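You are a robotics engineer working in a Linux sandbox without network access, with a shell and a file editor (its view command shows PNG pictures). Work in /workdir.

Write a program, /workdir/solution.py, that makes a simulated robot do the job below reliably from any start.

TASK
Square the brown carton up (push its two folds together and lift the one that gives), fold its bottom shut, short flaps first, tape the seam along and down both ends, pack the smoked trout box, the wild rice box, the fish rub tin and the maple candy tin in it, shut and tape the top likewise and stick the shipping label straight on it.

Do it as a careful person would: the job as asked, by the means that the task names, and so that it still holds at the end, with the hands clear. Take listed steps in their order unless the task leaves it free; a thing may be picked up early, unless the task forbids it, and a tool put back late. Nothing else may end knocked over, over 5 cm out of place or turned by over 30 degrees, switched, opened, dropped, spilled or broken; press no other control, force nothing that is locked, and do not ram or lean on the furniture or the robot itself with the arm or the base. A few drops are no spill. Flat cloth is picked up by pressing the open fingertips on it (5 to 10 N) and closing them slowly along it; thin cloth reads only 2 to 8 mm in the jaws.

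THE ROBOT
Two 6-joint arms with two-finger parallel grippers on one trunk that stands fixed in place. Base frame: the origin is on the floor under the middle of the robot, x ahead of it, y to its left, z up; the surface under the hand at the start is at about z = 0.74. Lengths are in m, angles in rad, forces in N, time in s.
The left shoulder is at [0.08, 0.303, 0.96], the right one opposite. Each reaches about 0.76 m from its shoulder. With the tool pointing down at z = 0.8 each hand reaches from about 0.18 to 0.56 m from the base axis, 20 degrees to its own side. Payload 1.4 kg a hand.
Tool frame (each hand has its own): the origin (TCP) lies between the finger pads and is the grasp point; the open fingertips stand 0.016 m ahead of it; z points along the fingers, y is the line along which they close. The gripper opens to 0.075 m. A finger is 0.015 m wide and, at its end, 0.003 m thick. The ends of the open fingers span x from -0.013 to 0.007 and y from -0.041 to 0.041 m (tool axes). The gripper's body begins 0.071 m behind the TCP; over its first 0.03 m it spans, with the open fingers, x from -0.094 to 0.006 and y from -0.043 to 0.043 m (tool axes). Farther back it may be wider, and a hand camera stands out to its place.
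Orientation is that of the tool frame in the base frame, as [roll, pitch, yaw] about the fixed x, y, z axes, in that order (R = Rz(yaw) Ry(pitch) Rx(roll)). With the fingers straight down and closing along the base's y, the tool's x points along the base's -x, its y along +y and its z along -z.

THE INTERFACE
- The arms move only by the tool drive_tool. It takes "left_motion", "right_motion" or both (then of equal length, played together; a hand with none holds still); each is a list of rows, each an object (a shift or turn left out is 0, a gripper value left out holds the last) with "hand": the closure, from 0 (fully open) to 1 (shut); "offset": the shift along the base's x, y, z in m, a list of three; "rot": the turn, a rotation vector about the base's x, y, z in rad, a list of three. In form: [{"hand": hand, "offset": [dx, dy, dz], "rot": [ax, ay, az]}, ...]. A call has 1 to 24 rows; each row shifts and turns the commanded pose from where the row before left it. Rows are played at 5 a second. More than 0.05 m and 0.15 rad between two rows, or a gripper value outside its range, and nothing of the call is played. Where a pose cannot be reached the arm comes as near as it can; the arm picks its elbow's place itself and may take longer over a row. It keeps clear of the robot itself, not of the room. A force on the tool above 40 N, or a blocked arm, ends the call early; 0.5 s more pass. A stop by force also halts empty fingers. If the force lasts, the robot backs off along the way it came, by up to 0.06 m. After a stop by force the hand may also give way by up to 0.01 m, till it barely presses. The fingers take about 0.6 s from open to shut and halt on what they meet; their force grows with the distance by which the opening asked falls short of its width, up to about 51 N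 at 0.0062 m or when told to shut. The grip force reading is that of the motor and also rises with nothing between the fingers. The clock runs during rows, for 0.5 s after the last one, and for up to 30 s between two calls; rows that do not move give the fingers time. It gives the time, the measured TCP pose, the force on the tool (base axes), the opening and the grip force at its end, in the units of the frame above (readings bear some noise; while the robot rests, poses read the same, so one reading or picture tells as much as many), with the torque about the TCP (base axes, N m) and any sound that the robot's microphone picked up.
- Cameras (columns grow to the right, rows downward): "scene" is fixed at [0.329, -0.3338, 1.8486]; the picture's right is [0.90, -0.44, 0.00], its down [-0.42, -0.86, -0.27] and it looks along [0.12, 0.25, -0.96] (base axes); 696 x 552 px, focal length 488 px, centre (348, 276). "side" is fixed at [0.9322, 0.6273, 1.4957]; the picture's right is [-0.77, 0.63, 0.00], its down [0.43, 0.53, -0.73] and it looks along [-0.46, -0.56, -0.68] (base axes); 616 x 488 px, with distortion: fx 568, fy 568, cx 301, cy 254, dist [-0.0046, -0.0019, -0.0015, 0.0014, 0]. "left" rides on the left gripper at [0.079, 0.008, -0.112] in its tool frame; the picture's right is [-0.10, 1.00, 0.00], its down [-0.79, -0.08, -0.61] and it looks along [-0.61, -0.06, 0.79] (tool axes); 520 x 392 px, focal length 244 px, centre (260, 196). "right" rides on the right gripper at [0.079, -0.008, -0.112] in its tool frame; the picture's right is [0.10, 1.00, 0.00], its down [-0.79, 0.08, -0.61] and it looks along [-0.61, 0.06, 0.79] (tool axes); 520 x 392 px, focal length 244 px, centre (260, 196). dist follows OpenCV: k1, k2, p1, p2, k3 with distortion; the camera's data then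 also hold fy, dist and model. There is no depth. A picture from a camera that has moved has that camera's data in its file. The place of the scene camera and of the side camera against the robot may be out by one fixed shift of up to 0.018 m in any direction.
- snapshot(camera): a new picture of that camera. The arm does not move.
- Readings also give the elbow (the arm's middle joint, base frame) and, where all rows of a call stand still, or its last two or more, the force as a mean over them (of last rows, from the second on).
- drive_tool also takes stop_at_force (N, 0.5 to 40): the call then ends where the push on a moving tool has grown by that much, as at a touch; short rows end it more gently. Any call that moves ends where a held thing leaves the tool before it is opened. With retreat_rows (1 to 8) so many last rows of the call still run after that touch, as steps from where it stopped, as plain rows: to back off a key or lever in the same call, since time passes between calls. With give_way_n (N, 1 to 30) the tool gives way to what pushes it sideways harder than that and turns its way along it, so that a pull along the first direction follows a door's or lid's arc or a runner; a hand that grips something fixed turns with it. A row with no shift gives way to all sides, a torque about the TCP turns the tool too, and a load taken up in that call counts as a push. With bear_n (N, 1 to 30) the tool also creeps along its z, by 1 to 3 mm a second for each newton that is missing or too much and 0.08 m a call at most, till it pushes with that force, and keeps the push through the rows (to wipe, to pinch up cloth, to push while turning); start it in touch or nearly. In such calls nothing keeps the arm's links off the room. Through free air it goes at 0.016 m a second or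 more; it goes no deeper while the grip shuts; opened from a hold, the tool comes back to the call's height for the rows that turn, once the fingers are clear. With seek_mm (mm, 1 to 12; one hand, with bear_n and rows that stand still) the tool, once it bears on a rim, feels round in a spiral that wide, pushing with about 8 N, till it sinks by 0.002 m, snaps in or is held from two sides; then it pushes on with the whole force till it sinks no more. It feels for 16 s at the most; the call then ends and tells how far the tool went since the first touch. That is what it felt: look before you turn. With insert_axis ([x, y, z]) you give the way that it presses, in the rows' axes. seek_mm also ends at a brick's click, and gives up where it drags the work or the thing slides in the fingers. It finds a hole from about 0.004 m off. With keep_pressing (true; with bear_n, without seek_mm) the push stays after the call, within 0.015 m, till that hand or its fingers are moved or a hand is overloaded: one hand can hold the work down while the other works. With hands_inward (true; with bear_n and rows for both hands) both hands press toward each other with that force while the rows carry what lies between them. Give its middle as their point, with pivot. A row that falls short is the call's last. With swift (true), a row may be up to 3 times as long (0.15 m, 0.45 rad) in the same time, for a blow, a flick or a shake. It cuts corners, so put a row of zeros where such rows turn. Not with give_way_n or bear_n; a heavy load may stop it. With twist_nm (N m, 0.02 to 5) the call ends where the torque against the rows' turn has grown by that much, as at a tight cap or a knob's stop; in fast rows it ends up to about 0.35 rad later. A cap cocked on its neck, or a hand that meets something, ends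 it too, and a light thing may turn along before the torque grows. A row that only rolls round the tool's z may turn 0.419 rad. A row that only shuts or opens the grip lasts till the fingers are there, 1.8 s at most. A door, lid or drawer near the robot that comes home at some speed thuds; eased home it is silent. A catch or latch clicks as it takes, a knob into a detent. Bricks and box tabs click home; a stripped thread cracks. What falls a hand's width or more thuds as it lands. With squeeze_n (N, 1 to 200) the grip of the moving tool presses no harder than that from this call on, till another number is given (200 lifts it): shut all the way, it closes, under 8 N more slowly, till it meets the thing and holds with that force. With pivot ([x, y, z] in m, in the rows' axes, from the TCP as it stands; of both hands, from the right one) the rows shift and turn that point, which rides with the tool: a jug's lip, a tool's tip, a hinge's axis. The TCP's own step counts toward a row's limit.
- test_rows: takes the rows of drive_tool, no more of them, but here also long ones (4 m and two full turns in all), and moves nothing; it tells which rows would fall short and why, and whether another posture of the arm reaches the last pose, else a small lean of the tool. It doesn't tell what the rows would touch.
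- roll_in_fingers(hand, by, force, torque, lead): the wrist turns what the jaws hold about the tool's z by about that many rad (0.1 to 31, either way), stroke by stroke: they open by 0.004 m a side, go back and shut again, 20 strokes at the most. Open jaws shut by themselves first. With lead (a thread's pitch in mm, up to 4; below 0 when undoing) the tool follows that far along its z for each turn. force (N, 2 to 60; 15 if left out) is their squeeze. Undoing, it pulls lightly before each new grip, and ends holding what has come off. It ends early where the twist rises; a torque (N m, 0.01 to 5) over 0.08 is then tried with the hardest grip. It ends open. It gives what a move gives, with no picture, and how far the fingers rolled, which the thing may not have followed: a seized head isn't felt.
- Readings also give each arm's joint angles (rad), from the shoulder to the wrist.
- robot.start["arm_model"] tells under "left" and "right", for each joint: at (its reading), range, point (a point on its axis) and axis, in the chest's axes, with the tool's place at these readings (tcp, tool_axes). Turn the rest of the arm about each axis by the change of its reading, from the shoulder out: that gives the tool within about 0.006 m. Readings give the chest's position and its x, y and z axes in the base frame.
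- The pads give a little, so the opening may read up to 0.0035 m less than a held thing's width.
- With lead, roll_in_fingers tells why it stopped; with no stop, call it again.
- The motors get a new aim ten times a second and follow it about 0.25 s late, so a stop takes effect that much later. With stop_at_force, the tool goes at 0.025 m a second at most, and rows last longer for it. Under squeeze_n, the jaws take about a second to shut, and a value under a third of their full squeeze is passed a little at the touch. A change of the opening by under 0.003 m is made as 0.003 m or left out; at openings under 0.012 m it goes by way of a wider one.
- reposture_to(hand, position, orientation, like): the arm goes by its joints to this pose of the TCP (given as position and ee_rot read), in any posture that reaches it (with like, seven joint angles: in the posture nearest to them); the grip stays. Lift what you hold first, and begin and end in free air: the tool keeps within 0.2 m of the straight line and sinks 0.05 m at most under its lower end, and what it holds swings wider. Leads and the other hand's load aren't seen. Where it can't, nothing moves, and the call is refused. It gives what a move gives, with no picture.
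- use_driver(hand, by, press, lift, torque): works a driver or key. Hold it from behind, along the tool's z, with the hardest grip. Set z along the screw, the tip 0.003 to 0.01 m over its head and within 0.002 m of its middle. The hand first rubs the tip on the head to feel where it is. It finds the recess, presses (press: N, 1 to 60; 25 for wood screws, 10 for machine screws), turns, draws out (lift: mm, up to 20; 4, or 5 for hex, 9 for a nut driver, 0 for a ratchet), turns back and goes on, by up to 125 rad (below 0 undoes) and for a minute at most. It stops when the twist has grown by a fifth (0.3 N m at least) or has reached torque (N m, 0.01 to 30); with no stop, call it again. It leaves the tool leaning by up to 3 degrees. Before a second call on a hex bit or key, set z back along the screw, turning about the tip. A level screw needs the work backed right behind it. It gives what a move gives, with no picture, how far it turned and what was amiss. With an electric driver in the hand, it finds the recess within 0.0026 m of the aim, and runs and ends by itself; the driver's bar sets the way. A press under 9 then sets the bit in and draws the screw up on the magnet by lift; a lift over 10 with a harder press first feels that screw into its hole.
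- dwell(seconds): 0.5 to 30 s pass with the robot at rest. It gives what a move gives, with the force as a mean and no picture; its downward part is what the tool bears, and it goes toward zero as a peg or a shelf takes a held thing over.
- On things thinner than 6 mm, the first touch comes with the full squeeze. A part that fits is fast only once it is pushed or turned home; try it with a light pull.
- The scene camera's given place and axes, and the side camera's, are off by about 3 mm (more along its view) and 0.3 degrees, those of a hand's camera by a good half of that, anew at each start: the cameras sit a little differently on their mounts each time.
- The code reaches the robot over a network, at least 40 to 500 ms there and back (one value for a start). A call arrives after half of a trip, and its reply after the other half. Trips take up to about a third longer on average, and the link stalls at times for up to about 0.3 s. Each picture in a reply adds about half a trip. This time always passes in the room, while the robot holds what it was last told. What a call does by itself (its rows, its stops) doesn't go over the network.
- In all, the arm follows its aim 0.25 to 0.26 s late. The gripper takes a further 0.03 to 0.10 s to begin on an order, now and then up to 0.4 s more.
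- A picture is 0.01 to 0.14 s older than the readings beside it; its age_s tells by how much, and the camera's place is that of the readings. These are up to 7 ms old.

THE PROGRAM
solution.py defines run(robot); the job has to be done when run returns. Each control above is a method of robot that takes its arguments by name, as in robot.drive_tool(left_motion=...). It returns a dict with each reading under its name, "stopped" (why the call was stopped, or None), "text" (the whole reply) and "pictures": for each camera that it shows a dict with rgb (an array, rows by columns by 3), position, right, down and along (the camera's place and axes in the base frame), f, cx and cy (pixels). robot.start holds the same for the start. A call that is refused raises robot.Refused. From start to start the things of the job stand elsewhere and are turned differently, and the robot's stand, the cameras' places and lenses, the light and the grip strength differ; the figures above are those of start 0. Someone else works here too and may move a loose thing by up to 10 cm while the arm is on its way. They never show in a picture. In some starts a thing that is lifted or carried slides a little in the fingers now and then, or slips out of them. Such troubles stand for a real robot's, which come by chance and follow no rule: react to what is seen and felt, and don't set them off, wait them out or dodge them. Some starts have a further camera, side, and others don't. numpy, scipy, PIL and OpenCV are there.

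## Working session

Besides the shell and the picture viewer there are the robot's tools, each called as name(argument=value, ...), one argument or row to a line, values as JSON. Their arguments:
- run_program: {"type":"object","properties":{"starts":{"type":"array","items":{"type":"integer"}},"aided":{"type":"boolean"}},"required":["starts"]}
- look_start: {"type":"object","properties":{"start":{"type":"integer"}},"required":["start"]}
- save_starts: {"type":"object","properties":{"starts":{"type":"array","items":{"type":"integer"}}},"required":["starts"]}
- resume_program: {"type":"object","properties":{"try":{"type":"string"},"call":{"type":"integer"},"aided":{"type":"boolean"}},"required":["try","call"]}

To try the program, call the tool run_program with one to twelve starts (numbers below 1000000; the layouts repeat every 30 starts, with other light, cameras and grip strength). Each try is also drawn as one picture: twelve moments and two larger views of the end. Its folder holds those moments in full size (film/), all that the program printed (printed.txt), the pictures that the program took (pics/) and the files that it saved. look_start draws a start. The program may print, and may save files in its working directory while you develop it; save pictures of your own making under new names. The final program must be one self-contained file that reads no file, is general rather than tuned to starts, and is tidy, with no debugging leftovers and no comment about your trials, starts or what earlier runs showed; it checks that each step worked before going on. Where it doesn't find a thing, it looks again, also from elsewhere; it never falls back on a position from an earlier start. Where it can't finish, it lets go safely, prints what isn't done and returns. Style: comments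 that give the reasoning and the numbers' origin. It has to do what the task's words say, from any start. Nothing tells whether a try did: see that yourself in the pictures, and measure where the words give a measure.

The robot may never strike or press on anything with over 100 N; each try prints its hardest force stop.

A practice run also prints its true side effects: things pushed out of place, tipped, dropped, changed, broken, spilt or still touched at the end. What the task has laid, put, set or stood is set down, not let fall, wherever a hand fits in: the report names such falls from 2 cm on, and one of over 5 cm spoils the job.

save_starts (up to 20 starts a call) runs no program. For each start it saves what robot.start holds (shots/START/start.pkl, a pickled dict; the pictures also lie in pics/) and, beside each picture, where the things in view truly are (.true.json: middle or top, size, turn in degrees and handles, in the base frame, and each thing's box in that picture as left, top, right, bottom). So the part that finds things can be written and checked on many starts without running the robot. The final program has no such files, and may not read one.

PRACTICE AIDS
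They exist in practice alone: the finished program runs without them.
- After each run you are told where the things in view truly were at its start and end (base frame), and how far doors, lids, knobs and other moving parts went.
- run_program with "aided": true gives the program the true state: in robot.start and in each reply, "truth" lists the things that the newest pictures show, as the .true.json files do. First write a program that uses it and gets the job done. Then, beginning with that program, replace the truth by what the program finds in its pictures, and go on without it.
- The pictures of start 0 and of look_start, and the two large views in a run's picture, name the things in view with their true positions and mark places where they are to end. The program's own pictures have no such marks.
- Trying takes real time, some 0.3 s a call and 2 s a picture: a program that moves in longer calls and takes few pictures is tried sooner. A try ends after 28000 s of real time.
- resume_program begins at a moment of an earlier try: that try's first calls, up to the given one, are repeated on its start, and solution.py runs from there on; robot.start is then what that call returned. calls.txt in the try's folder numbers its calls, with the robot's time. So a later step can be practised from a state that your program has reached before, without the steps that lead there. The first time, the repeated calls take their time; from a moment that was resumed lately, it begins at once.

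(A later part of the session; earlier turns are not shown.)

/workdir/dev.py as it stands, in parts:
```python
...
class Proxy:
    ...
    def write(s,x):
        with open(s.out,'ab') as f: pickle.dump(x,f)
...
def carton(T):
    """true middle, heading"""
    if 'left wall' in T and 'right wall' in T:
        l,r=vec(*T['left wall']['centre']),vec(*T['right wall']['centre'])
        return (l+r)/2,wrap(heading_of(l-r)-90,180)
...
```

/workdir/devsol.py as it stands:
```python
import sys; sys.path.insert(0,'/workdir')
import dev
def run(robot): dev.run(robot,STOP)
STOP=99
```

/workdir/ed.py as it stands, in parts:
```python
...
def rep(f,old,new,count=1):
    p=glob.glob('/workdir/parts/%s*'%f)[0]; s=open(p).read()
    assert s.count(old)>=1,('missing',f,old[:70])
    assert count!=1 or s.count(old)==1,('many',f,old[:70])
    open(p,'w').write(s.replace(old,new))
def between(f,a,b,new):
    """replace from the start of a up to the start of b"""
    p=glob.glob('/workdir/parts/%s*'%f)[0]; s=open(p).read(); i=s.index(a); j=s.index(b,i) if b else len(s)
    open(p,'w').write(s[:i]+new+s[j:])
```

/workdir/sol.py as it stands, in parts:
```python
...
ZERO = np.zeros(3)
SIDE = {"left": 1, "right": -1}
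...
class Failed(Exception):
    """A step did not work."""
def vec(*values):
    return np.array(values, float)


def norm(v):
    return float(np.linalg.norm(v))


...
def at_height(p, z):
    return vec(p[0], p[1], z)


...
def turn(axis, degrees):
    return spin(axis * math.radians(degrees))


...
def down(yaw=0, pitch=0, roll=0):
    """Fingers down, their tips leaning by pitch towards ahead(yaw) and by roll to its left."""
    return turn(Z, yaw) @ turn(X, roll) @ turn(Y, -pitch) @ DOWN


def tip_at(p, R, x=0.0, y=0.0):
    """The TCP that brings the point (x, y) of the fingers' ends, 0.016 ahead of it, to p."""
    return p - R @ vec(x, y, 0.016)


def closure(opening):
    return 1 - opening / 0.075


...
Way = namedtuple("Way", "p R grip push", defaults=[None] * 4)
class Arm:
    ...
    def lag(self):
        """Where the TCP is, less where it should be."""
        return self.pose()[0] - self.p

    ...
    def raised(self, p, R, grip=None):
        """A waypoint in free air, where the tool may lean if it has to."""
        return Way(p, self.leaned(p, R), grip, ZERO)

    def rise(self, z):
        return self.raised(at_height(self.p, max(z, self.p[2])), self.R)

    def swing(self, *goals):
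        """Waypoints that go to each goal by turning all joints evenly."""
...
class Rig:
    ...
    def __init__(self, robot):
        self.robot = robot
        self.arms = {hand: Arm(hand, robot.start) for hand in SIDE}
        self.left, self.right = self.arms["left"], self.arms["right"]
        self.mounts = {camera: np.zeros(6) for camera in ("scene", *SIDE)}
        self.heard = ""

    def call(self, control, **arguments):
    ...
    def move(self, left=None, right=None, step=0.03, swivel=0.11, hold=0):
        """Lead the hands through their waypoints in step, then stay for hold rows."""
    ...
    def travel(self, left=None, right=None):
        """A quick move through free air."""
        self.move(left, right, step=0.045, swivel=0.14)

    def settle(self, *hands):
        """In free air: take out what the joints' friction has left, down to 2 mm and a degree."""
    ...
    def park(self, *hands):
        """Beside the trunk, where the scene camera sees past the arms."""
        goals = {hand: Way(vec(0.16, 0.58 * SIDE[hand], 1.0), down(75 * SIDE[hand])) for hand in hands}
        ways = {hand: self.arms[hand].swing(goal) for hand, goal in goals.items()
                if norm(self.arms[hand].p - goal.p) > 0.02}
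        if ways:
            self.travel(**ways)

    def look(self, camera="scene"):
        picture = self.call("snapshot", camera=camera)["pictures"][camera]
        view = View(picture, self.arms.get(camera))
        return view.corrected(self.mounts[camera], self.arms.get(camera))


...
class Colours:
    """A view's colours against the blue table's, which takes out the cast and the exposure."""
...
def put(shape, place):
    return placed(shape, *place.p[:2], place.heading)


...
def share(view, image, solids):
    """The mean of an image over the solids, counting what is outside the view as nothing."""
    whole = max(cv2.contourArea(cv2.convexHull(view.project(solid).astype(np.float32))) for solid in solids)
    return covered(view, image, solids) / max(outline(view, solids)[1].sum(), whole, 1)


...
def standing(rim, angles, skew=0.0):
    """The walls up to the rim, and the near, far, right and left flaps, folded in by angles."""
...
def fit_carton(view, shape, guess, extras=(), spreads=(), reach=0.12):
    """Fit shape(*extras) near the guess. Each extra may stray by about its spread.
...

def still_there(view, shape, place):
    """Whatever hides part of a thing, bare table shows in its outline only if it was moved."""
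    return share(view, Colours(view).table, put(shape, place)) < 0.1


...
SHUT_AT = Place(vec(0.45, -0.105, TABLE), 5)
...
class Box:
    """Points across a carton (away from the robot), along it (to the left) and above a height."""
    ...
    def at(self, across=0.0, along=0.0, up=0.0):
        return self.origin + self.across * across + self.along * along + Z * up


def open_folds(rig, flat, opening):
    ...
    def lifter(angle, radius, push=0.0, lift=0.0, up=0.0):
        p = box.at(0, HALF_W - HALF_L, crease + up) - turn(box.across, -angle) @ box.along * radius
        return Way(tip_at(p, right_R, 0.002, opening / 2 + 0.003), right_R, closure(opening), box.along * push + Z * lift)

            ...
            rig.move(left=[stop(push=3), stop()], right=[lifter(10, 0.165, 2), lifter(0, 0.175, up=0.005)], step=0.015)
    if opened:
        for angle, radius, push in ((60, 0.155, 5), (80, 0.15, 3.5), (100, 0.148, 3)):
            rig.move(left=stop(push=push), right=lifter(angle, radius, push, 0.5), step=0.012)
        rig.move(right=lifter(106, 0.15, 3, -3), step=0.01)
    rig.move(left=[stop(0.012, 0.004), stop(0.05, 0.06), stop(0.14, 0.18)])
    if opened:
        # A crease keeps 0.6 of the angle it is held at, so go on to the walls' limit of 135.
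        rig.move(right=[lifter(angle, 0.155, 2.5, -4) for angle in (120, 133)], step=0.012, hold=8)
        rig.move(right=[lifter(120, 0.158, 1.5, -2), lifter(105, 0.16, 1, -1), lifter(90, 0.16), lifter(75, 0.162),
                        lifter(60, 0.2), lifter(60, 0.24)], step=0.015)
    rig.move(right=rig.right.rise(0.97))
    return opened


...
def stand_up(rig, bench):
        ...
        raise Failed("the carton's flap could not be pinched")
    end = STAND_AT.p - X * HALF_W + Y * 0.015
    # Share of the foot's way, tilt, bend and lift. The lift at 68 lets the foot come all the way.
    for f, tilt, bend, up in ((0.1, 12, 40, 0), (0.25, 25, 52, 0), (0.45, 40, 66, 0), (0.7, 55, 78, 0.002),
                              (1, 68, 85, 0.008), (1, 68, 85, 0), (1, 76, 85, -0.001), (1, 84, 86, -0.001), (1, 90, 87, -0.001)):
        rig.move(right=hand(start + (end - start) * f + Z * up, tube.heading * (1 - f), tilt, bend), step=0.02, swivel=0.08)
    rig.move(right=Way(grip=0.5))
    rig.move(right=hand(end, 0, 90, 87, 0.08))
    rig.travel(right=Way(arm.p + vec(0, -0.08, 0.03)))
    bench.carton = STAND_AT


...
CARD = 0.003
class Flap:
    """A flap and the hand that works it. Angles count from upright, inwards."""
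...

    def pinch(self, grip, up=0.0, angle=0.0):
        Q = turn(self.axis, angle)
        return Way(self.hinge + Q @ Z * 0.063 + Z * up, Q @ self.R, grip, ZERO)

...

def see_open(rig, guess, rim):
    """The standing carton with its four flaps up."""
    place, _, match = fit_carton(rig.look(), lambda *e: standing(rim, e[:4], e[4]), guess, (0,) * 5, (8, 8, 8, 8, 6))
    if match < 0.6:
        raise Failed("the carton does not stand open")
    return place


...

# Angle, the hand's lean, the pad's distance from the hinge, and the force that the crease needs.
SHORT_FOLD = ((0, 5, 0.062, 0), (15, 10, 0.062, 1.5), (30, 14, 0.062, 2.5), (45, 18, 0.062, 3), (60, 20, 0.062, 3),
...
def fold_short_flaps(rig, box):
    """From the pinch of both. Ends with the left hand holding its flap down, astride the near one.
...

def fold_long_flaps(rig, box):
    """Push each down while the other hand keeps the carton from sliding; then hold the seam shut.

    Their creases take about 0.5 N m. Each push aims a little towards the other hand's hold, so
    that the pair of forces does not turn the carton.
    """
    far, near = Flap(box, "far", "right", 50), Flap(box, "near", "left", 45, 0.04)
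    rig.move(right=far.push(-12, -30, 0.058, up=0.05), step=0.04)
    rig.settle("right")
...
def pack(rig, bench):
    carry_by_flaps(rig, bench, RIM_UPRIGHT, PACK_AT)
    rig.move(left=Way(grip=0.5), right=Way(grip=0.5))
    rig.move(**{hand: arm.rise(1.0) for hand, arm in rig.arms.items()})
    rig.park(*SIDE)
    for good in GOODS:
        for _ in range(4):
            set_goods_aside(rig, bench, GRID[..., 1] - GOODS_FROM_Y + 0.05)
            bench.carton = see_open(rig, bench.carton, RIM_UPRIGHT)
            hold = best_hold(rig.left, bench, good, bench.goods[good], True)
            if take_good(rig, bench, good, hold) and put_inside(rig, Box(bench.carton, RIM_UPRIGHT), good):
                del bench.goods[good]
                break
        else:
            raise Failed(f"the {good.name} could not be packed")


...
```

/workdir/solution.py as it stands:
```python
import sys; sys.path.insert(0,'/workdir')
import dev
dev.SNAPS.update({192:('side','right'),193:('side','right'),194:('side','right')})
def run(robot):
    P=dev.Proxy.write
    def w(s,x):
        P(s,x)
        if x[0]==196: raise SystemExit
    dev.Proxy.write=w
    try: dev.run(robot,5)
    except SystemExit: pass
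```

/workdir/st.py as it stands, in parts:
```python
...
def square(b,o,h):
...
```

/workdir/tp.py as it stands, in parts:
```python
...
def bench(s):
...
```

View /workdir/v/m.png

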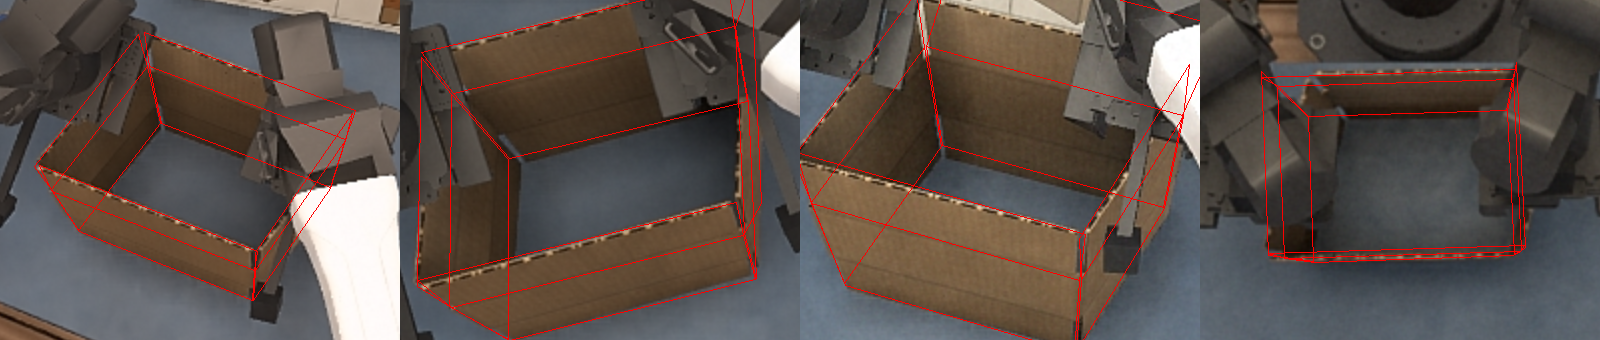

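```bash
cd /workdir && cat ed.py && ./py - <<'E'
from ed import *
rep('70',"step=0.012, hold=8)\n        rig.move(right=[lifter(120","step=0.012, hold=28)\n        rig.move(right=[lifter(120")
between('45','def still_there','\0','''def still_there(rig, shape, place, camera="scene"):
    """Whatever hides part of a thing, bare table shows in its outline only if it was moved.

    Glare can look like table, so a place at which the thing was then found again is trusted.
    """
    if any(norm(place.p - p) < 0.006 for p in rig.doubted):
        return True
    view = rig.look(camera)
    if share(view, Colours(view).table, put(shape, place)) < 0.12:
        return True
    rig.doubted.append(place.p)
    return False


''') if 0 else None
s=open('parts/45_carton_vision.py').read(); s=s[:s.index('def still_there')]+'''def still_there(rig, shape, place, camera="scene"):
    """Whatever hides part of a thing, bare table shows in its outline only if it was moved.

    Glare can look like table, so a place at which the thing was then found again is trusted.
    """
    if any(norm(place.p - p) < 0.006 for p in rig.doubted):
        return True
    view = rig.look(camera)
    if share(view, Colours(view).table, put(shape, place)) < 0.12:
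        return True
    rig.doubted.append(place.p)
    return False


'''; open('parts/45_carton_vision.py','w').write(s)
import re,glob
for f in glob.glob('parts/*.py'):
    s=open(f).read()
    s=re.sub(r'still_there\(rig\.look\(\), ',r'still_there(rig, ',s)
    s=re.sub(r'still_there\(rig\.look\(("\w+")\), (.*)\):',r'still_there(rig, \2, \1):',s)
    open(f,'w').write(s)
rep('20','        self.heard = ""\n','        self.heard, self.doubted = "", []\n')
rep('75','''    def pinch(self, grip, up=0.0, angle=0.0):
        Q = turn(self.axis, angle)
        return Way(self.hinge + Q @ Z * 0.063 + Z * up, Q @ self.R, grip, ZERO)''','''    def pinch(self, grip, up=0.0, angle=0.0, skew=0.0):
        Q = turn(self.axis, angle)
        return Way(self.hinge + Q @ Z * 0.063 + Z * up, turn(Z, skew) @ Q @ self.R, grip, ZERO)''')
between('75','def see_open','# Angle, the hand','''def see_open(rig, guess, rim, angles=(0, 0, 0, 0), least=0.55):
    """The standing carton's place, and its short walls' turn out of square. Angles are as in standing()."""
    place, extras, match = fit_carton(rig.look(), lambda *e: standing(rim, e[:4], e[4]), guess,
                                      (*angles, 0), (5, 5, 5, 5, 8))
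    if match < least:
        raise Failed("the carton does not stand open")
    return place, extras[4]


def carry_by_flaps(rig, bench, rim, goal):
    """Pinch both short flaps and draw the carton to the goal. That squares its walls, too.

    The fingers close in line with the flaps and turn them square afterwards: turned beforehand,
    they would slide along the flaps and swing the long walls round instead.
    """
    def pinches(place, skew, grip, up=0.0):
        box = Box(place, rim)
        return {hand: Flap(box, hand, hand, pitch).pinch(grip, up, skew=skew) for hand, pitch in (("left", 30), ("right", 20))}

    for _ in range(3):
        rig.park(*SIDE)
        seen = place, skew = see_open(rig, bench.carton, rim)
        above = pinches(*seen, 0.2, 0.09)
        rig.travel(**{hand: arm.swing(arm.raised(*above[hand][:3])) for hand, arm in rig.arms.items()})
        rig.move(**pinches(*seen, 0.2, 0.045))
        rig.settle(*SIDE)
        if still_there(rig, standing(rim, (0,) * 4, skew), place):
            rig.move(**pinches(*seen, 0.2), step=0.02)
            rig.move(**pinches(*seen, 1))
            if all(map(has_card, rig.arms.values())):
                over = -0.1 * skew  # the creases spring back by about that much
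                rig.move(**pinches(goal, over, 1, 0.003), step=0.015, swivel=0.05)
                rig.move(**pinches(goal, over, 1))
                rig.settle(*SIDE)
                bench.carton = goal
                return
            rig.move(**pinches(*seen, 0.2))
        rig.move(**{hand: arm.rise(rim + 0.15) for hand, arm in rig.arms.items()})
    raise Failed("the short flaps could not be pinched")


''')
s=open('parts/75_flaps.py').read(); s=s[:s.index('def fold_long_flaps')]+'''def see_while_held(rig, bench, rim, near, far):
    """The carton slides a little under each fold. The left arm hides up to half of it."""
    rig.park("right")
    bench.carton, _ = see_open(rig, bench.carton, rim, (near, far, 95, 95), least=0.25)
    return Box(bench.carton, rim)


def fold_far_flap(rig, box):
    """The right hand pushes it down while the left one keeps the carton from sliding.

    A long crease takes about 0.5 N m. The push aims a little towards the other hand's hold, so
    that the pair of forces does not turn the carton.
    """
    far = Flap(box, "far", "right", 50)
    rig.travel(right=rig.right.swing(far.push(-25, -30, 0.06, up=0.06)))
    rig.settle("right")
    rig.move(right=[far.push(-25, -30, 0.06), far.push(-8, -30, 0.058)], step=0.02)
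    for angle, lean, force in ((8, -28, 4), (15, -26, 7), (35, -20, 8), (60, -9, 8), (90, 0, 10)):
        way = far.push(angle, lean, 0.065, force, opening=0.05)
        push = way.push - box.along * 0.3 * (way.push @ box.across)
        rig.move(left=Way(push=-4 * Z - 0.8 * at_height(push, 0)), right=way._replace(push=push), step=0.012)
    rig.move(right=Way(), hold=10)
    rig.move(right=[far.push(70, 0, 0.065, 4, opening=0.05), far.push(50, 0, 0.065, opening=0.05),
                    far.push(50, -5, 0.06, up=0.025, opening=0.05), far.push(50, -5, 0.06, up=0.08, opening=0.05)], step=0.015)


def fold_near_flap(rig, box):
    """The left hand pushes it down, against the right hand's fingers behind the far wall."""
    near, hook_R = Flap(box, "near", "left", 45, 0.04), turn(box.along, -22) @ down(box.heading + 90, 45)

    def hook(across, up, push=ZERO):
        return Way(tip_at(box.at(across, -0.02, up), hook_R), hook_R, 1, push)

    rig.travel(right=rig.right.swing(hook(0.08, 0.11)))
    rig.move(right=[hook(0.115, 0.03), hook(0.115, -0.015), hook(0.1, -0.015)], step=0.02)
    rig.move(left=near.push(-6, 5, 0.062, opening=0.06), step=0.015)
    for angle, lean, force in ((8, 8, 4), (15, 10, 7), (25, 14, 9), (40, 22, 10), (55, 25, 10), (70, 25, 10), (88, 25, 10)):
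        way = near.push(angle, lean, 0.062, force, opening=0.06)
        level_part = way.push @ box.across
        aside, counter = -box.along * 0.3 * level_part, 0.85 * level_part + 0.5
        rig.move(left=way._replace(push=way.push + aside),
                 right=hook(0.1, -0.015, -counter * (box.across + 0.7 * Z) - 0.3 * aside), step=0.012)
    rig.move(left=Way(), hold=10)
    rig.move(left=[near.push(70, 25, 0.062, 4, opening=0.06), near.push(50, 20, 0.062, opening=0.06),
                   near.push(50, 20, 0.062, up=0.03, opening=0.06), near.push(50, 10, 0.062, up=0.08, opening=0.06)],
             right=[hook(0.1, -0.015), hook(0.1, -0.015), hook(0.115, 0), hook(0.09, 0.1)], step=0.015)


def hold_seam(rig, box):
    """Both long flaps rest at 54 degrees, 0.03 m apart: a fingertip of the left hand goes on each."""
    R = down(box.heading - 90, 40)

    def press(up, force=0.0):
        return Way(tip_at(box.at(0, 0.065, up), R, 0.002), R, closure(0.055), -Z * force)

    rig.move(left=[press(0.11), press(0.075)])
    rig.settle("left")
    rig.move(left=[press(0.04), press(0.025, 8), press(0.012, 14), press(CARD, 18)], step=0.01, hold=3)
    if rig.left.lag()[2] > 0.012:
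        raise Failed("the long flaps did not lie flat")


def fold_shut(rig, bench, rim):
    carry_by_flaps(rig, bench, rim, SHUT_AT)
    fold_short_flaps(rig, Box(bench.carton, rim))
    fold_far_flap(rig, see_while_held(rig, bench, rim, 0, -4))
    fold_near_flap(rig, see_while_held(rig, bench, rim, 0, 54))
    hold_seam(rig, see_while_held(rig, bench, rim, 54, 54))


'''; open('parts/75_flaps.py','w').write(s)
rep('85','bench.carton = see_open(rig','bench.carton, _ = see_open(rig')
E
./mk; grep -n still_there sol.py; cat dry.py | head -50
```

```text
# edit helper: rep('file prefix', old, new)
import glob
def rep(f,old,new,count=1):
    p=glob.glob('/workdir/parts/%s*'%f)[0]; s=open(p).read()
    assert s.count(old)>=1,('missing',f,old[:70])
    assert count!=1 or s.count(old)==1,('many',f,old[:70])
    open(p,'w').write(s.replace(old,new))
def between(f,a,b,new):
    """replace from the start of a up to the start of b"""
    p=glob.glob('/workdir/parts/%s*'%f)[0]; s=open(p).read(); i=s.index(a); j=s.index(b,i) if b else len(s)
    open(p,'w').write(s[:i]+new+s[j:])
866:def still_there(rig, shape, place, camera="scene"):
1112:        if still_there(rig, GUN_SHAPE, bench.gun, "right"):
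1179:    if still_there(rig, shape_of(good), place, "left"):
1254:    if still_there(rig, FLAT_SHAPE, start):
1307:    if still_there(rig, FLAT_SHAPE, flat):
1370:        if still_there(rig, lying_tube(slant), tube):
1461:        if still_there(rig, standing(rim, (0,) * 4, skew), place):
1716:        if still_there(rig, shut(RIM_UPSIDE_DOWN), start):
# kinematic dry run of sol.py on the true layouts: ideal robot, scripted vision. Reports IK margins, arm gaps, low swings.
import sys,inspect,collections,pickle
import sol, tp, cap
from sol import *
from scipy.spatial.transform import Rotation as Rot
worst=collections.defaultdict(lambda:[9,9,None,None]); calls=[0]; T=[0]
def where():
    f=sys._getframe(2); o=[]
    while f and len(o)<2:
        if f.f_code.co_filename.endswith('sol.py') and f.f_code.co_name not in('move','play','travel','park','roll','<dictcomp>'): o.append('%s:%d'%(f.f_code.co_name,f.f_lineno))
        f=f.f_back
    return '<'.join(o)
def one(s):
    st=pickle.load(open('shots/%d/start.pkl'%s,'rb'))
    class Rb: start=st
    rig=Rig(Rb); b,L=tp.bench(s); low=[9]
    aim=Arm.aim
    def aim2(self,p,R,push):
        w=worst[where()]; m=self.margin(p,R)
        if m<w[0]: w[0]=m; q,sp=inverse(self.hand,p,R); k=np.minimum(q-LOWEST,HIGHEST-q); w[2]=(s,self.hand[0],int(np.argmin(k))+1 if k.min()<m+1e-6 else 'reach' if 8*sp<m+1e-6 else 'cam')
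        out=aim(self,p,R,push); self.read_q=self.q-self.sag(self.q); self.read_pose=(p,R)
        g=cap.gap(*[cap.pts(cap.links(h,a.p,a.R)[1]) for h,a in rig.arms.items()])[0]
        if g<w[1]: w[1]=g; w[3]=s
        return out
    Arm.aim=aim2
    def play(rows): T[0]+=len(rows)*.2+.8*(1+len(rows)//24); rig.heard='snap'
    rig.play=play; rig.look=lambda *a:1; rig.settle=lambda *a:None
    sol.still_there=lambda *a:True; sol.has_gun=sol.has_good=sol.has_card=lambda *a:True
    sol.spot_gun=lambda v:b.gun; sol.spot_good=lambda v,g:b.goods[g]; sol.spot_flat=lambda v:b.flat; sol.spot_label=lambda v:L
    sol.see_lying=lambda r,g:(g,80); sol.see_open=sol.see_shut=lambda r,g,z:g
    def sf(rig,a,e,h): slide(rig,a,e,h); b.flat=e
    sol.slide_flat=sf
    def mg(rig,b,goal): set_down(rig,'right',*gun_hold(goal,False,take_gun(rig,b,False,goal)),.05); b.gun=goal
    sol.move_gun=mg
    try:
        rig.park(*SIDE)
        for n,f in STEPS[:STOP]: f(rig,b)
        rig.park(*SIDE)
    except Failed as e: print(s,e)
    Arm.aim=aim
slide=sol.slide_flat; STOP=int(sys.argv[1])
for s in (map(int,sys.argv[2:]) if sys.argv[2:] else range(30)): T[0]=0; one(s)
print('last: %.0f s'%T[0])
for k,w in worst.items():
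    if w[0]<-.001 or w[1]<.112: print(k,'ik %.2f'%w[0],w[2],'gap %.3f'%w[1],w[3])
```

```bash
cd /workdir && sed -i 's/sol.see_open=sol.see_shut=lambda r,g,z:g/sol.see_shut=lambda r,g,z:g; sol.see_open=lambda r,g,*a,**k:(g,-10 if g is STAND_AT else 0)/' dry.py && ./py dry.py 12 0 2 8 19 21 && sed 's/STOP=99/STOP=6/' devsol.py > solution.py
```

```text
last: 935 s
stand_up:1386 ik -0.14 (0, 'r', 4) gap 0.496 21
carry_by_flaps:1455<fold_shut:1579 ik -0.15 (0, 'r', 4) gap 0.526 0
stick_label:1821 ik -0.07 (0, 'r', 4) gap 0.618 21
```

```bash
cd /workdir && ./py - <<'E'
from ed import *
rep('70','rig.travel(right=Way(arm.p + vec(0, -0.08, 0.03)))','rig.travel(right=arm.raised(arm.p + vec(0, -0.08, 0.03), arm.R))')
E
./mk; ./py dry.py 5 0 21
```

```text
last: 328 s
```

run_program(
  starts=[2,8,19,21,10,23],
  aided=true,
)

```text
start 2: the program ran to its end; ended at 598 s after 293 calls; force stops 0; side effects: none; picture: runs/084_start2/film.png
truly, at the start (base frame, m): brown carton middle [0.442, -0.006, 0.742], turned -77.0 degrees; smoked trout box middle [0.325, 0.241, 0.754], turned 119.0 degrees; brown carton inside top [0.399, -0.016, 0.823], turned -77.0 degrees; wild rice box middle [0.462, 0.411, 0.758], turned 36.0 degrees; fish rub tin middle [0.47, 0.194, 0.759], turned 95.0 degrees; maple candy tin middle [0.607, 0.275, 0.759], turned 88.0 degrees; shipping label middle [0.552, -0.555, 0.815], turned -110.0 degrees; blue tape gun middle [0.405, -0.379, 0.769], turned 1.0 degrees; label feeder middle [0.577, -0.564, 0.777], turned -110.0 degrees; brown carton right bottom flap middle [0.4, -0.211, 0.745], turned to -0.0 degrees (shut 90.0, open 0.0); brown carton back bottom flap middle [0.39, -0.182, 0.751], turned to 0.0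 degrees (shut 90.0, open 0.0); brown carton right wall middle [0.486, -0.191, 0.745], turned to 2.0 degrees (shut 90.0, open 0.0); brown carton back wall middle [0.479, -0.161, 0.751], turned to 178.0 degrees (shut 90.0, open 0.0)
truly, at the end (base frame, m): brown carton middle [0.366, -0.112, 0.871], turned -90.0 degrees; smoked trout box middle [0.331, 0.357, 0.754], turned 150.0 degrees; brown carton inside top [0.448, -0.111, 0.916], turned -90.0 degrees; wild rice box middle [0.462, 0.411, 0.758], turned 36.0 degrees; fish rub tin middle [0.364, 0.456, 0.759], turned 105.0 degrees; maple candy tin middle [0.525, 0.337, 0.759], turned 88.0 degrees; shipping label middle [0.552, -0.555, 0.815], turned -110.0 degrees; blue tape gun middle [0.306, -0.347, 0.769], turned -80.0 degrees; brown carton right wall middle [0.449, -0.22, 0.871], turned to 92.3 degrees (shut 90.0, open 0.0); brown carton right bottom flap middle [0.447, -0.18, 0.915], turned to 94.2 degrees (shut 90.0, open 0.0); brown carton front bottom flap middle [0.407, -0.112, 0.922], turned to 90.3 degrees (shut 90.0, open 0.0); brown carton right top flap middle [0.448, -0.22, 0.784], turned to 0.0 degrees (shut 90.0, open 0.0); brown carton front top flap middle [0.366, -0.112, 0.78], turned to -0.3 degrees (shut 90.0, open 0.0); brown carton back bottom flap middle [0.489, -0.105, 0.922], turned to 90.2 degrees (shut 90.0, open 0.0); brown carton left bottom flap middle [0.449, -0.037, 0.918], turned to 90.1 degrees (shut 90.0, open 0.0); brown carton back wall middle [0.53, -0.105, 0.871], turned to 87.7 degrees (shut 90.0, open 0.0)
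truly, parts that move: brown carton right bottom flap turns from 90 (shut) to 0 (open) degrees: -0 at the start, -0 to 155.5 on the way, 94.2 at the end; brown carton back bottom flap turns from 90 (shut) to 0 (open) degrees: 0 at the start, -19.2 to 90.7 on the way, 90.2 at the end; brown carton right wall turns from 90 (shut) to 0 (open) degrees: 2 at the start, 2 to 92.3 on the way, 92.3 at the end; brown carton back wall turns from 90 (shut) to 0 (open) degrees: 178 at the start, 45 to 178 on the way, 87.7 at the end; brown carton left bottom flap turns from 90 (shut) to 0 (open) degrees: 0 at the start, -5.3 to 129.5 on the way, 90.1 at the end; brown carton left wall turns from 90 (shut) to 0 (open) degrees: 2 at the start, 2 to 135 on the way, 92.3 at the end; brown carton left top flap turns from 90 (shut) to 0 (open) degrees: 0 at the start, 0 to 0 on the way, 0 at the end; brown carton front top flap turns from 90 (shut) to 0 (open) degrees: 0 at the start, -0.8 to 2.5 on the way, -0.3 at the end
293 ok

start 8: the program ran to its end; ended at 133 s after 67 calls; force stops 2, the hardest at 40 N; side effects: post rice is still touched; picture: runs/084_start8/film.png
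truly, at the start (base frame, m): brown carton middle [0.382, -0.035, 0.742], turned -119.0 degrees; smoked trout box middle [0.355, 0.341, 0.754], turned 151.0 degrees; brown carton inside top [0.342, -0.014, 0.824], turned -119.0 degrees; wild rice box middle [0.301, 0.182, 0.758], turned 172.0 degrees; fish rub tin middle [0.456, 0.207, 0.759], turned -176.0 degrees; maple candy tin middle [0.538, 0.138, 0.759], turned 142.0 degrees; shipping label middle [0.325, -0.566, 0.815], turned -110.0 degrees; brown carton back wall middle [0.304, -0.175, 0.751], turned to 178.0 degrees (shut 90.0, open 0.0); brown carton back top flap middle [0.384, -0.219, 0.751], turned to 0.1 degrees (shut 90.0, open 0.0); brown carton right wall middle [0.289, -0.201, 0.744], turned to 2.0 degrees (shut 90.0, open 0.0); brown carton back bottom flap middle [0.224, -0.13, 0.751], turned to 0.0 degrees (shut 90.0, open 0.0); brown carton front top flap middle [0.461, -0.079, 0.742], turned to 0.0 degrees (shut 90.0, open 0.0); brown carton left wall middle [0.396, -0.009, 0.749], turned to 2.0 degrees (shut 90.0, open 0.0); brown carton left top flap middle [0.473, -0.051, 0.749], turned to 0.0 degrees (shut 90.0, open 0.0); blue tape gun middle [0.424, -0.328, 0.769], turned -6.0 degrees; brown carton left bottom flap middle [0.32, 0.034, 0.749], turned to 0.0 degrees (shut 90.0, open 0.0)
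truly, at the end (base frame, m): smoked trout box middle [0.355, 0.341, 0.754], turned 151.0 degrees; brown carton inside top [0.343, -0.013, 0.823], turned -119.0 degrees; wild rice box middle [0.351, 0.225, 0.758], turned 170.0 degrees; fish rub tin middle [0.456, 0.207, 0.759], turned -176.0 degrees; maple candy tin middle [0.538, 0.138, 0.759], turned 142.0 degrees; shipping label middle [0.325, -0.566, 0.815], turned -110.0 degrees; brown carton left bottom flap middle [0.32, 0.034, 0.748], turned to 0.0 degrees (shut 90.0, open 0.0); brown carton front bottom flap middle [0.302, 0.01, 0.742], turned to 0.0 degrees (shut 90.0, open 0.0); brown carton left wall middle [0.396, -0.009, 0.748], turned to 2.0 degrees (shut 90.0, open 0.0); label feeder middle [0.35, -0.575, 0.777], turned -110.0 degrees; brown carton left top flap middle [0.473, -0.052, 0.748], turned to 0.0 degrees (shut 90.0, open 0.0); brown carton front top flap middle [0.461, -0.08, 0.742], turned to 0.0 degrees (shut 90.0, open 0.0); brown carton back bottom flap middle [0.224, -0.13, 0.751], turned to 0.0 degrees (shut 90.0, open 0.0); brown carton right bottom flap middle [0.212, -0.158, 0.745], turned to -0.0 degrees (shut 90.0, open 0.0); brown carton back wall middle [0.303, -0.175, 0.751], turned to 178.0 degrees (shut 90.0, open 0.0); brown carton right wall middle [0.289, -0.201, 0.745], turned to 2.0 degrees (shut 90.0, open 0.0)
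truly, parts that move: brown carton back wall turns from 90 (shut) to 0 (open) degrees: 178 at the start, 178 to 178 on the way, 178 at the end; brown carton back top flap turns from 90 (shut) to 0 (open) degrees: 0.1 at the start, 0.1 to 0.4 on the way, 0.4 at the end; brown carton right wall turns from 90 (shut) to 0 (open) degrees: 2 at the start, 2 to 2 on the way, 2 at the end; brown carton back bottom flap turns from 90 (shut) to 0 (open) degrees: 0 at the start, 0 to 0 on the way, 0 at the end; brown carton front top flap turns from 90 (shut) to 0 (open) degrees: 0 at the start, 0 to 0 on the way, 0 at the end; brown carton left wall turns from 90 (shut) to 0 (open) degrees: 2 at the start, 2 to 2 on the way, 2 at the end; brown carton left top flap turns from 90 (shut) to 0 (open) degrees: 0 at the start, 0 to 0 on the way, 0 at the end; brown carton left bottom flap turns from 90 (shut) to 0 (open) degrees: 0 at the start, 0 to 0 on the way, 0 at the end
65 FAILED an arm stopped (stopped in row 1 (left hand): the force on the tool passed its limit at 40 N (the readings are from after the stop); the commanded pose is now the measured one) @clear_table:122

start 19: the program ran to its end; ended at 591 s after 244 calls; force stops 0; side effects: none; picture: runs/084_start19/film.png
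truly, at the start (base frame, m): brown carton middle [0.298, 0.118, 0.742], turned -74.0 degrees; smoked trout box middle [0.236, 0.407, 0.754], turned -85.0 degrees; brown carton inside top [0.256, 0.105, 0.823], turned -74.0 degrees; wild rice box middle [0.359, 0.424, 0.758], turned 171.0 degrees; fish rub tin middle [0.401, 0.308, 0.759], turned -86.0 degrees; maple candy tin middle [0.502, 0.335, 0.759], turned -58.0 degrees; shipping label middle [0.459, -0.416, 0.815], turned -112.0 degrees; brown carton back bottom flap middle [0.256, -0.061, 0.751], turned to 0.0 degrees (shut 90.0, open 0.0); brown carton back wall middle [0.343, -0.036, 0.751], turned to 178.0 degrees (shut 90.0, open 0.0); brown carton front bottom flap middle [0.211, 0.092, 0.742], turned to 0.0 degrees (shut 90.0, open 0.0); brown carton left bottom flap middle [0.206, 0.122, 0.748], turned to 0.0 degrees (shut 90.0, open 0.0); brown carton left wall middle [0.29, 0.147, 0.748], turned to 2.0 degrees (shut 90.0, open 0.0); brown carton back top flap middle [0.431, -0.01, 0.751], turned to 0.0 degrees (shut 90.0, open 0.0); brown carton front top flap middle [0.386, 0.144, 0.742], turned to 0.0 degrees (shut 90.0, open 0.0); brown carton left top flap middle [0.374, 0.171, 0.748], turned to 0.0 degrees (shut 90.0, open 0.0); blue tape gun middle [0.369, -0.238, 0.769], turned -6.0 degrees
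truly, at the end (base frame, m): brown carton middle [0.356, -0.11, 0.871], turned -94.0 degrees; smoked trout box middle [0.236, 0.407, 0.754], turned -85.0 degrees; brown carton inside top [0.437, -0.115, 0.916], turned -94.0 degrees; wild rice box middle [0.359, 0.424, 0.758], turned 171.0 degrees; fish rub tin middle [0.484, 0.431, 0.759], turned -86.0 degrees; maple candy tin middle [0.502, 0.335, 0.759], turned -58.0 degrees; shipping label middle [0.459, -0.416, 0.815], turned -112.0 degrees; blue tape gun middle [0.27, -0.37, 0.769], turned -99.0 degrees; brown carton right wall middle [0.43, -0.224, 0.871], turned to 92.3 degrees (shut 90.0, open 0.0); brown carton right bottom flap middle [0.431, -0.183, 0.914], turned to 95.5 degrees (shut 90.0, open 0.0); brown carton right top flap middle [0.43, -0.224, 0.784], turned to -0.0 degrees (shut 90.0, open 0.0); brown carton front bottom flap middle [0.396, -0.112, 0.922], turned to 90.4 degrees (shut 90.0, open 0.0); brown carton front top flap middle [0.356, -0.11, 0.78], turned to 0.2 degrees (shut 90.0, open 0.0); label feeder middle [0.483, -0.425, 0.777], turned -112.0 degrees; brown carton back bottom flap middle [0.479, -0.111, 0.922], turned to 90.2 degrees (shut 90.0, open 0.0); brown carton left bottom flap middle [0.444, -0.041, 0.918], turned to 90.8 degrees (shut 90.0, open 0.0)
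truly, parts that move: brown carton back bottom flap turns from 90 (shut) to 0 (open) degrees: 0 at the start, -19.3 to 90.9 on the way, 90.2 at the end; brown carton back wall turns from 90 (shut) to 0 (open) degrees: 178 at the start, 45 to 178 on the way, 87.7 at the end; brown carton front bottom flap turns from 90 (shut) to 0 (open) degrees: 0 at the start, -1.1 to 90.4 on the way, 90.4 at the end; brown carton left bottom flap turns from 90 (shut) to 0 (open) degrees: 0 at the start, -5.9 to 141.1 on the way, 90.8 at the end; brown carton left wall turns from 90 (shut) to 0 (open) degrees: 2 at the start, 2 to 135 on the way, 92.3 at the end; brown carton back top flap turns from 90 (shut) to 0 (open) degrees: 0 at the start, -1.4 to 1.9 on the way, 1 at the end; brown carton front top flap turns from 90 (shut) to 0 (open) degrees: 0 at the start, -0.2 to 2.9 on the way, 0.2 at the end; brown carton left top flap turns from 90 (shut) to 0 (open) degrees: 0 at the start, 0 to 0 on the way, 0 at the end
244 ok

start 21: the program ran to its end; ended at 517 s after 271 calls; force stops 0; side effects: post gun is still touched; picture: runs/084_start21/film.png
truly, at the start (base frame, m): brown carton middle [0.421, 0.097, 0.742], turned 12.0 degrees; smoked trout box middle [0.334, 0.402, 0.754], turned -85.0 degrees; brown carton inside top [0.431, 0.054, 0.823], turned 12.0 degrees; wild rice box middle [0.565, 0.547, 0.758], turned -126.0 degrees; fish rub tin middle [0.673, 0.361, 0.759], turned -155.0 degrees; maple candy tin middle [0.482, 0.426, 0.759], turned 100.0 degrees; shipping label middle [0.437, -0.432, 0.815], turned -69.0 degrees; brown carton left bottom flap middle [0.411, 0.005, 0.748], turned to 0.0 degrees (shut 90.0, open 0.0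); brown carton left wall middle [0.392, 0.091, 0.748], turned to 2.0 degrees (shut 90.0, open 0.0); brown carton front bottom flap middle [0.441, 0.008, 0.742], turned to 0.0 degrees (shut 90.0, open 0.0); brown carton left top flap middle [0.373, 0.176, 0.748], turned to 0.0 degrees (shut 90.0, open 0.0); brown carton front top flap middle [0.402, 0.186, 0.742], turned to 0.0 degrees (shut 90.0, open 0.0); blue tape gun middle [0.527, -0.189, 0.769], turned 24.0 degrees; brown carton back top flap middle [0.558, 0.22, 0.751], turned to 0.0 degrees (shut 90.0, open 0.0); brown carton right top flap middle [0.588, 0.223, 0.745], turned to -0.0 degrees (shut 90.0, open 0.0); brown carton back bottom flap middle [0.597, 0.042, 0.751], turned to 0.0 degrees (shut 90.0, open 0.0)
truly, at the end (base frame, m): brown carton middle [0.476, 0.238, 0.871], turned -97.0 degrees; smoked trout box middle [0.334, 0.402, 0.754], turned -85.0 degrees; brown carton inside top [0.557, 0.228, 0.916], turned -97.0 degrees; wild rice box middle [0.423, 0.521, 0.758], turned 180.0 degrees; fish rub tin middle [0.437, 0.343, 0.759], turned -119.0 degrees; maple candy tin middle [0.482, 0.426, 0.759], turned 100.0 degrees; shipping label middle [0.437, -0.432, 0.815], turned -69.0 degrees; blue tape gun middle [0.494, 0.125, 1.012], turned -100.0 degrees; brown carton front bottom flap middle [0.476, 0.237, 0.963], turned to 0.2 degrees (shut 90.0, open 0.0); brown carton right bottom flap middle [0.55, 0.154, 0.919], turned to 88.3 degrees (shut 90.0, open 0.0); brown carton back bottom flap middle [0.62, 0.214, 0.958], turned to 26.6 degrees (shut 90.0, open 0.0); brown carton right wall middle [0.544, 0.114, 0.871], turned to 87.6 degrees (shut 90.0, open 0.0); brown carton left bottom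 flap middle [0.564, 0.296, 0.916], turned to 93.3 degrees (shut 90.0, open 0.0); brown carton back wall middle [0.638, 0.212, 0.871], turned to 92.4 degrees (shut 90.0, open 0.0); brown carton left wall middle [0.57, 0.336, 0.871], turned to 87.6 degrees (shut 90.0, open 0.0); brown carton right top flap middle [0.543, 0.114, 0.784], turned to -0.3 degrees (shut 90.0, open 0.0)
truly, parts that move: brown carton left bottom flap turns from 90 (shut) to 0 (open) degrees: 0 at the start, -5.7 to 153.8 on the way, 93.3 at the end; brown carton left wall turns from 90 (shut) to 0 (open) degrees: 2 at the start, 2 to 135 on the way, 87.6 at the end; brown carton front bottom flap turns from 90 (shut) to 0 (open) degrees: 0 at the start, -2.3 to 11.4 on the way, 0.2 at the end; brown carton left top flap turns from 90 (shut) to 0 (open) degrees: 0 at the start, 0 to 0.9 on the way, 0.7 at the end; brown carton front top flap turns from 90 (shut) to 0 (open) degrees: 0 at the start, -8.6 to 5.3 on the way, -0.7 at the end; brown carton back top flap turns from 90 (shut) to 0 (open) degrees: 0 at the start, -1 to 18.3 on the way, 7.2 at the end; brown carton right top flap turns from 90 (shut) to 0 (open) degrees: -0 at the start, -0.5 to -0 on the way, -0.3 at the end; brown carton back bottom flap turns from 90 (shut) to 0 (open) degrees: 0 at the start, -19.7 to 54.5 on the way, 26.6 at the end
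269 FAILED the tape was not cut @tape_bottom:1680 tape_seam:1668 lay_tape:1656

start 10: the program ran to its end; ended at 124 s after 57 calls; force stops 0; side effects: none; picture: runs/084_start10/film.png
truly, at the start (base frame, m): brown carton middle [0.398, 0.083, 0.742], turned -86.0 degrees; smoked trout box middle [0.381, 0.377, 0.754], turned 40.0 degrees; brown carton inside top [0.354, 0.08, 0.823], turned -86.0 degrees; wild rice box middle [0.443, 0.261, 0.758], turned -160.0 degrees; fish rub tin middle [0.597, 0.423, 0.759], turned 168.0 degrees; maple candy tin middle [0.632, 0.306, 0.759], turned 35.0 degrees; shipping label middle [0.397, -0.43, 0.815], turned -128.0 degrees; brown carton back bottom flap middle [0.317, -0.082, 0.751], turned to 0.0 degrees (shut 90.0, open 0.0); brown carton back wall middle [0.409, -0.076, 0.751], turned to 178.0 degrees (shut 90.0, open 0.0); brown carton front bottom flap middle [0.307, 0.077, 0.742], turned to 0.0 degrees (shut 90.0, open 0.0); brown carton left bottom flap middle [0.309, 0.108, 0.748], turned to 0.0 degrees (shut 90.0, open 0.0); brown carton left wall middle [0.396, 0.113, 0.748], turned to 2.0 degrees (shut 90.0, open 0.0); brown carton back top flap middle [0.5, -0.07, 0.751], turned to 0.0 degrees (shut 90.0, open 0.0); brown carton front top flap middle [0.489, 0.089, 0.742], turned to 0.0 degrees (shut 90.0, open 0.0); brown carton left top flap middle [0.484, 0.119, 0.748], turned to 0.0 degrees (shut 90.0, open 0.0); blue tape gun middle [0.547, -0.233, 0.769], turned 3.0 degrees
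truly, at the end (base frame, m): brown carton middle [0.398, 0.083, 0.742], turned -86.0 degrees; smoked trout box middle [0.381, 0.377, 0.754], turned 40.0 degrees; brown carton inside top [0.354, 0.08, 0.823], turned -86.0 degrees; wild rice box middle [0.443, 0.261, 0.758], turned -160.0 degrees; fish rub tin middle [0.597, 0.423, 0.759], turned 168.0 degrees; maple candy tin middle [0.632, 0.306, 0.759], turned 35.0 degrees; shipping label middle [0.397, -0.43, 0.815], turned -128.0 degrees; blue tape gun middle [0.575, -0.401, 0.769], turned -69.0 degrees; label feeder middle [0.418, -0.445, 0.777], turned -128.0 degrees; brown carton back top flap middle [0.5, -0.07, 0.751], turned to 0.0 degrees (shut 90.0, open 0.0); brown carton back wall middle [0.409, -0.076, 0.751], turned to 178.0 degrees (shut 90.0, open 0.0); brown carton back bottom flap middle [0.317, -0.082, 0.751], turned to 0.0 degrees (shut 90.0, open 0.0); brown carton front top flap middle [0.489, 0.089, 0.742], turned to 0.0 degrees (shut 90.0, open 0.0)
truly, parts that move: brown carton back bottom flap turns from 90 (shut) to 0 (open) degrees: 0 at the start, 0 to 0 on the way, 0 at the end; brown carton back wall turns from 90 (shut) to 0 (open) degrees: 178 at the start, 178 to 178 on the way, 178 at the end; brown carton front bottom flap turns from 90 (shut) to 0 (open) degrees: 0 at the start, 0 to 0 on the way, 0 at the end; brown carton left bottom flap turns from 90 (shut) to 0 (open) degrees: 0 at the start, 0 to 0 on the way, 0 at the end; brown carton left wall turns from 90 (shut) to 0 (open) degrees: 2 at the start, 2 to 2 on the way, 2 at the end; brown carton back top flap turns from 90 (shut) to 0 (open) degrees: 0 at the start, 0 to 0 on the way, 0 at the end; brown carton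 front top flap turns from 90 (shut) to 0 (open) degrees: 0 at the start, 0 to 0 on the way, 0 at the end; brown carton left top flap turns from 90 (shut) to 0 (open) degrees: 0 at the start, 0 to 0 on the way, 0 at the end
55 FAILED an arm stopped (out of reach) @lay_gun_ready:1162 move_gun:1152 set_down:1145 let_go:1136

start 23: the program ran to its end; ended at 430 s after 229 calls; force stops 0; side effects: post carton back bottom is still touched; post carton front bottom is still touched; post gun is still touched; picture: runs/084_start23/film.png
truly, at the start (base frame, m): brown carton middle [0.488, 0.127, 0.742], turned -82.0 degrees; smoked trout box middle [0.529, 0.463, 0.754], turned 90.0 degrees; brown carton inside top [0.444, 0.121, 0.823], turned -82.0 degrees; wild rice box middle [0.359, 0.31, 0.758], turned -111.0 degrees; fish rub tin middle [0.364, 0.444, 0.759], turned 51.0 degrees; maple candy tin middle [0.599, 0.327, 0.759], turned -26.0 degrees; shipping label middle [0.354, -0.459, 0.815], turned -85.0 degrees; brown carton back bottom flap middle [0.42, -0.044, 0.751], turned to 0.0 degrees (shut 90.0, open 0.0); brown carton right bottom flap middle [0.428, -0.073, 0.745], turned to -0.0 degrees (shut 90.0, open 0.0); brown carton front bottom flap middle [0.398, 0.114, 0.742], turned to 0.0 degrees (shut 90.0, open 0.0); brown carton left bottom flap middle [0.397, 0.145, 0.748], turned to 0.0 degrees (shut 90.0, open 0.0); brown carton back wall middle [0.511, -0.031, 0.751], turned to 178.0 degrees (shut 90.0, open 0.0); brown carton right wall middle [0.515, -0.061, 0.745], turned to 2.0 degrees (shut 90.0, open 0.0); brown carton left wall middle [0.484, 0.157, 0.748], turned to 2.0 degrees (shut 90.0, open 0.0); blue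 tape gun middle [0.422, -0.255, 0.769], turned -23.0 degrees; brown carton left top flap middle [0.57, 0.169, 0.748], turned to 0.0 degrees (shut 90.0, open 0.0)
truly, at the end (base frame, m): brown carton middle [0.36, -0.109, 0.871], turned -95.0 degrees; smoked trout box middle [0.529, 0.463, 0.754], turned 90.0 degrees; brown carton inside top [0.442, -0.116, 0.916], turned -95.0 degrees; wild rice box middle [0.402, 0.35, 0.758], turned 179.0 degrees; fish rub tin middle [0.364, 0.444, 0.759], turned 51.0 degrees; maple candy tin middle [0.433, 0.507, 0.759], turned -28.0 degrees; shipping label middle [0.354, -0.459, 0.815], turned -85.0 degrees; brown carton left bottom flap middle [0.45, -0.042, 0.919], turned to 89.5 degrees (shut 90.0, open 0.0); blue tape gun middle [0.416, -0.292, 0.984], turned 167.0 degrees; brown carton left wall middle [0.452, -0.002, 0.871], turned to 92.1 degrees (shut 90.0, open 0.0); brown carton back bottom flap middle [0.484, -0.114, 0.928], turned to 81.7 degrees (shut 90.0, open 0.0); brown carton front bottom flap middle [0.4, -0.113, 0.927], turned to 82.6 degrees (shut 90.0, open 0.0); brown carton back wall middle [0.524, -0.117, 0.871], turned to 87.9 degrees (shut 90.0, open 0.0); brown carton right bottom flap middle [0.434, -0.184, 0.915], turned to 94.4 degrees (shut 90.0, open 0.0); brown carton right wall middle [0.432, -0.224, 0.871], turned to 92.1 degrees (shut 90.0, open 0.0); brown carton left top flap middle [0.452, -0.002, 0.784], turned to 0.0 degrees (shut 90.0, open 0.0)
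truly, parts that move: brown carton back bottom flap turns from 90 (shut) to 0 (open) degrees: 0 at the start, -19.4 to 90.8 on the way, 81.7 at the end; brown carton right bottom flap turns from 90 (shut) to 0 (open) degrees: -0 at the start, -0.4 to 155.5 on the way, 94.4 at the end; brown carton front bottom flap turns from 90 (shut) to 0 (open) degrees: 0 at the start, -0.3 to 90.3 on the way, 82.6 at the end; brown carton left bottom flap turns from 90 (shut) to 0 (open) degrees: 0 at the start, -5.6 to 128.7 on the way, 89.5 at the end; brown carton back wall turns from 90 (shut) to 0 (open) degrees: 178 at the start, 45 to 178 on the way, 87.9 at the end; brown carton right wall turns from 90 (shut) to 0 (open) degrees: 2 at the start, 2 to 135 on the way, 92.1 at the end; brown carton left wall turns from 90 (shut) to 0 (open) degrees: 2 at the start, 2 to 135 on the way, 92.1 at the end; brown carton left top flap turns from 90 (shut) to 0 (open) degrees: 0 at the start, 0 to 0 on the way, 0 at the end
227 FAILED an arm stopped (stopped in row 4 (right hand): the arm was blocked; the commanded pose is now the measured one) @tape_bottom:1680 tape_seam:1668 lay_tape:1628 roll:1621
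```

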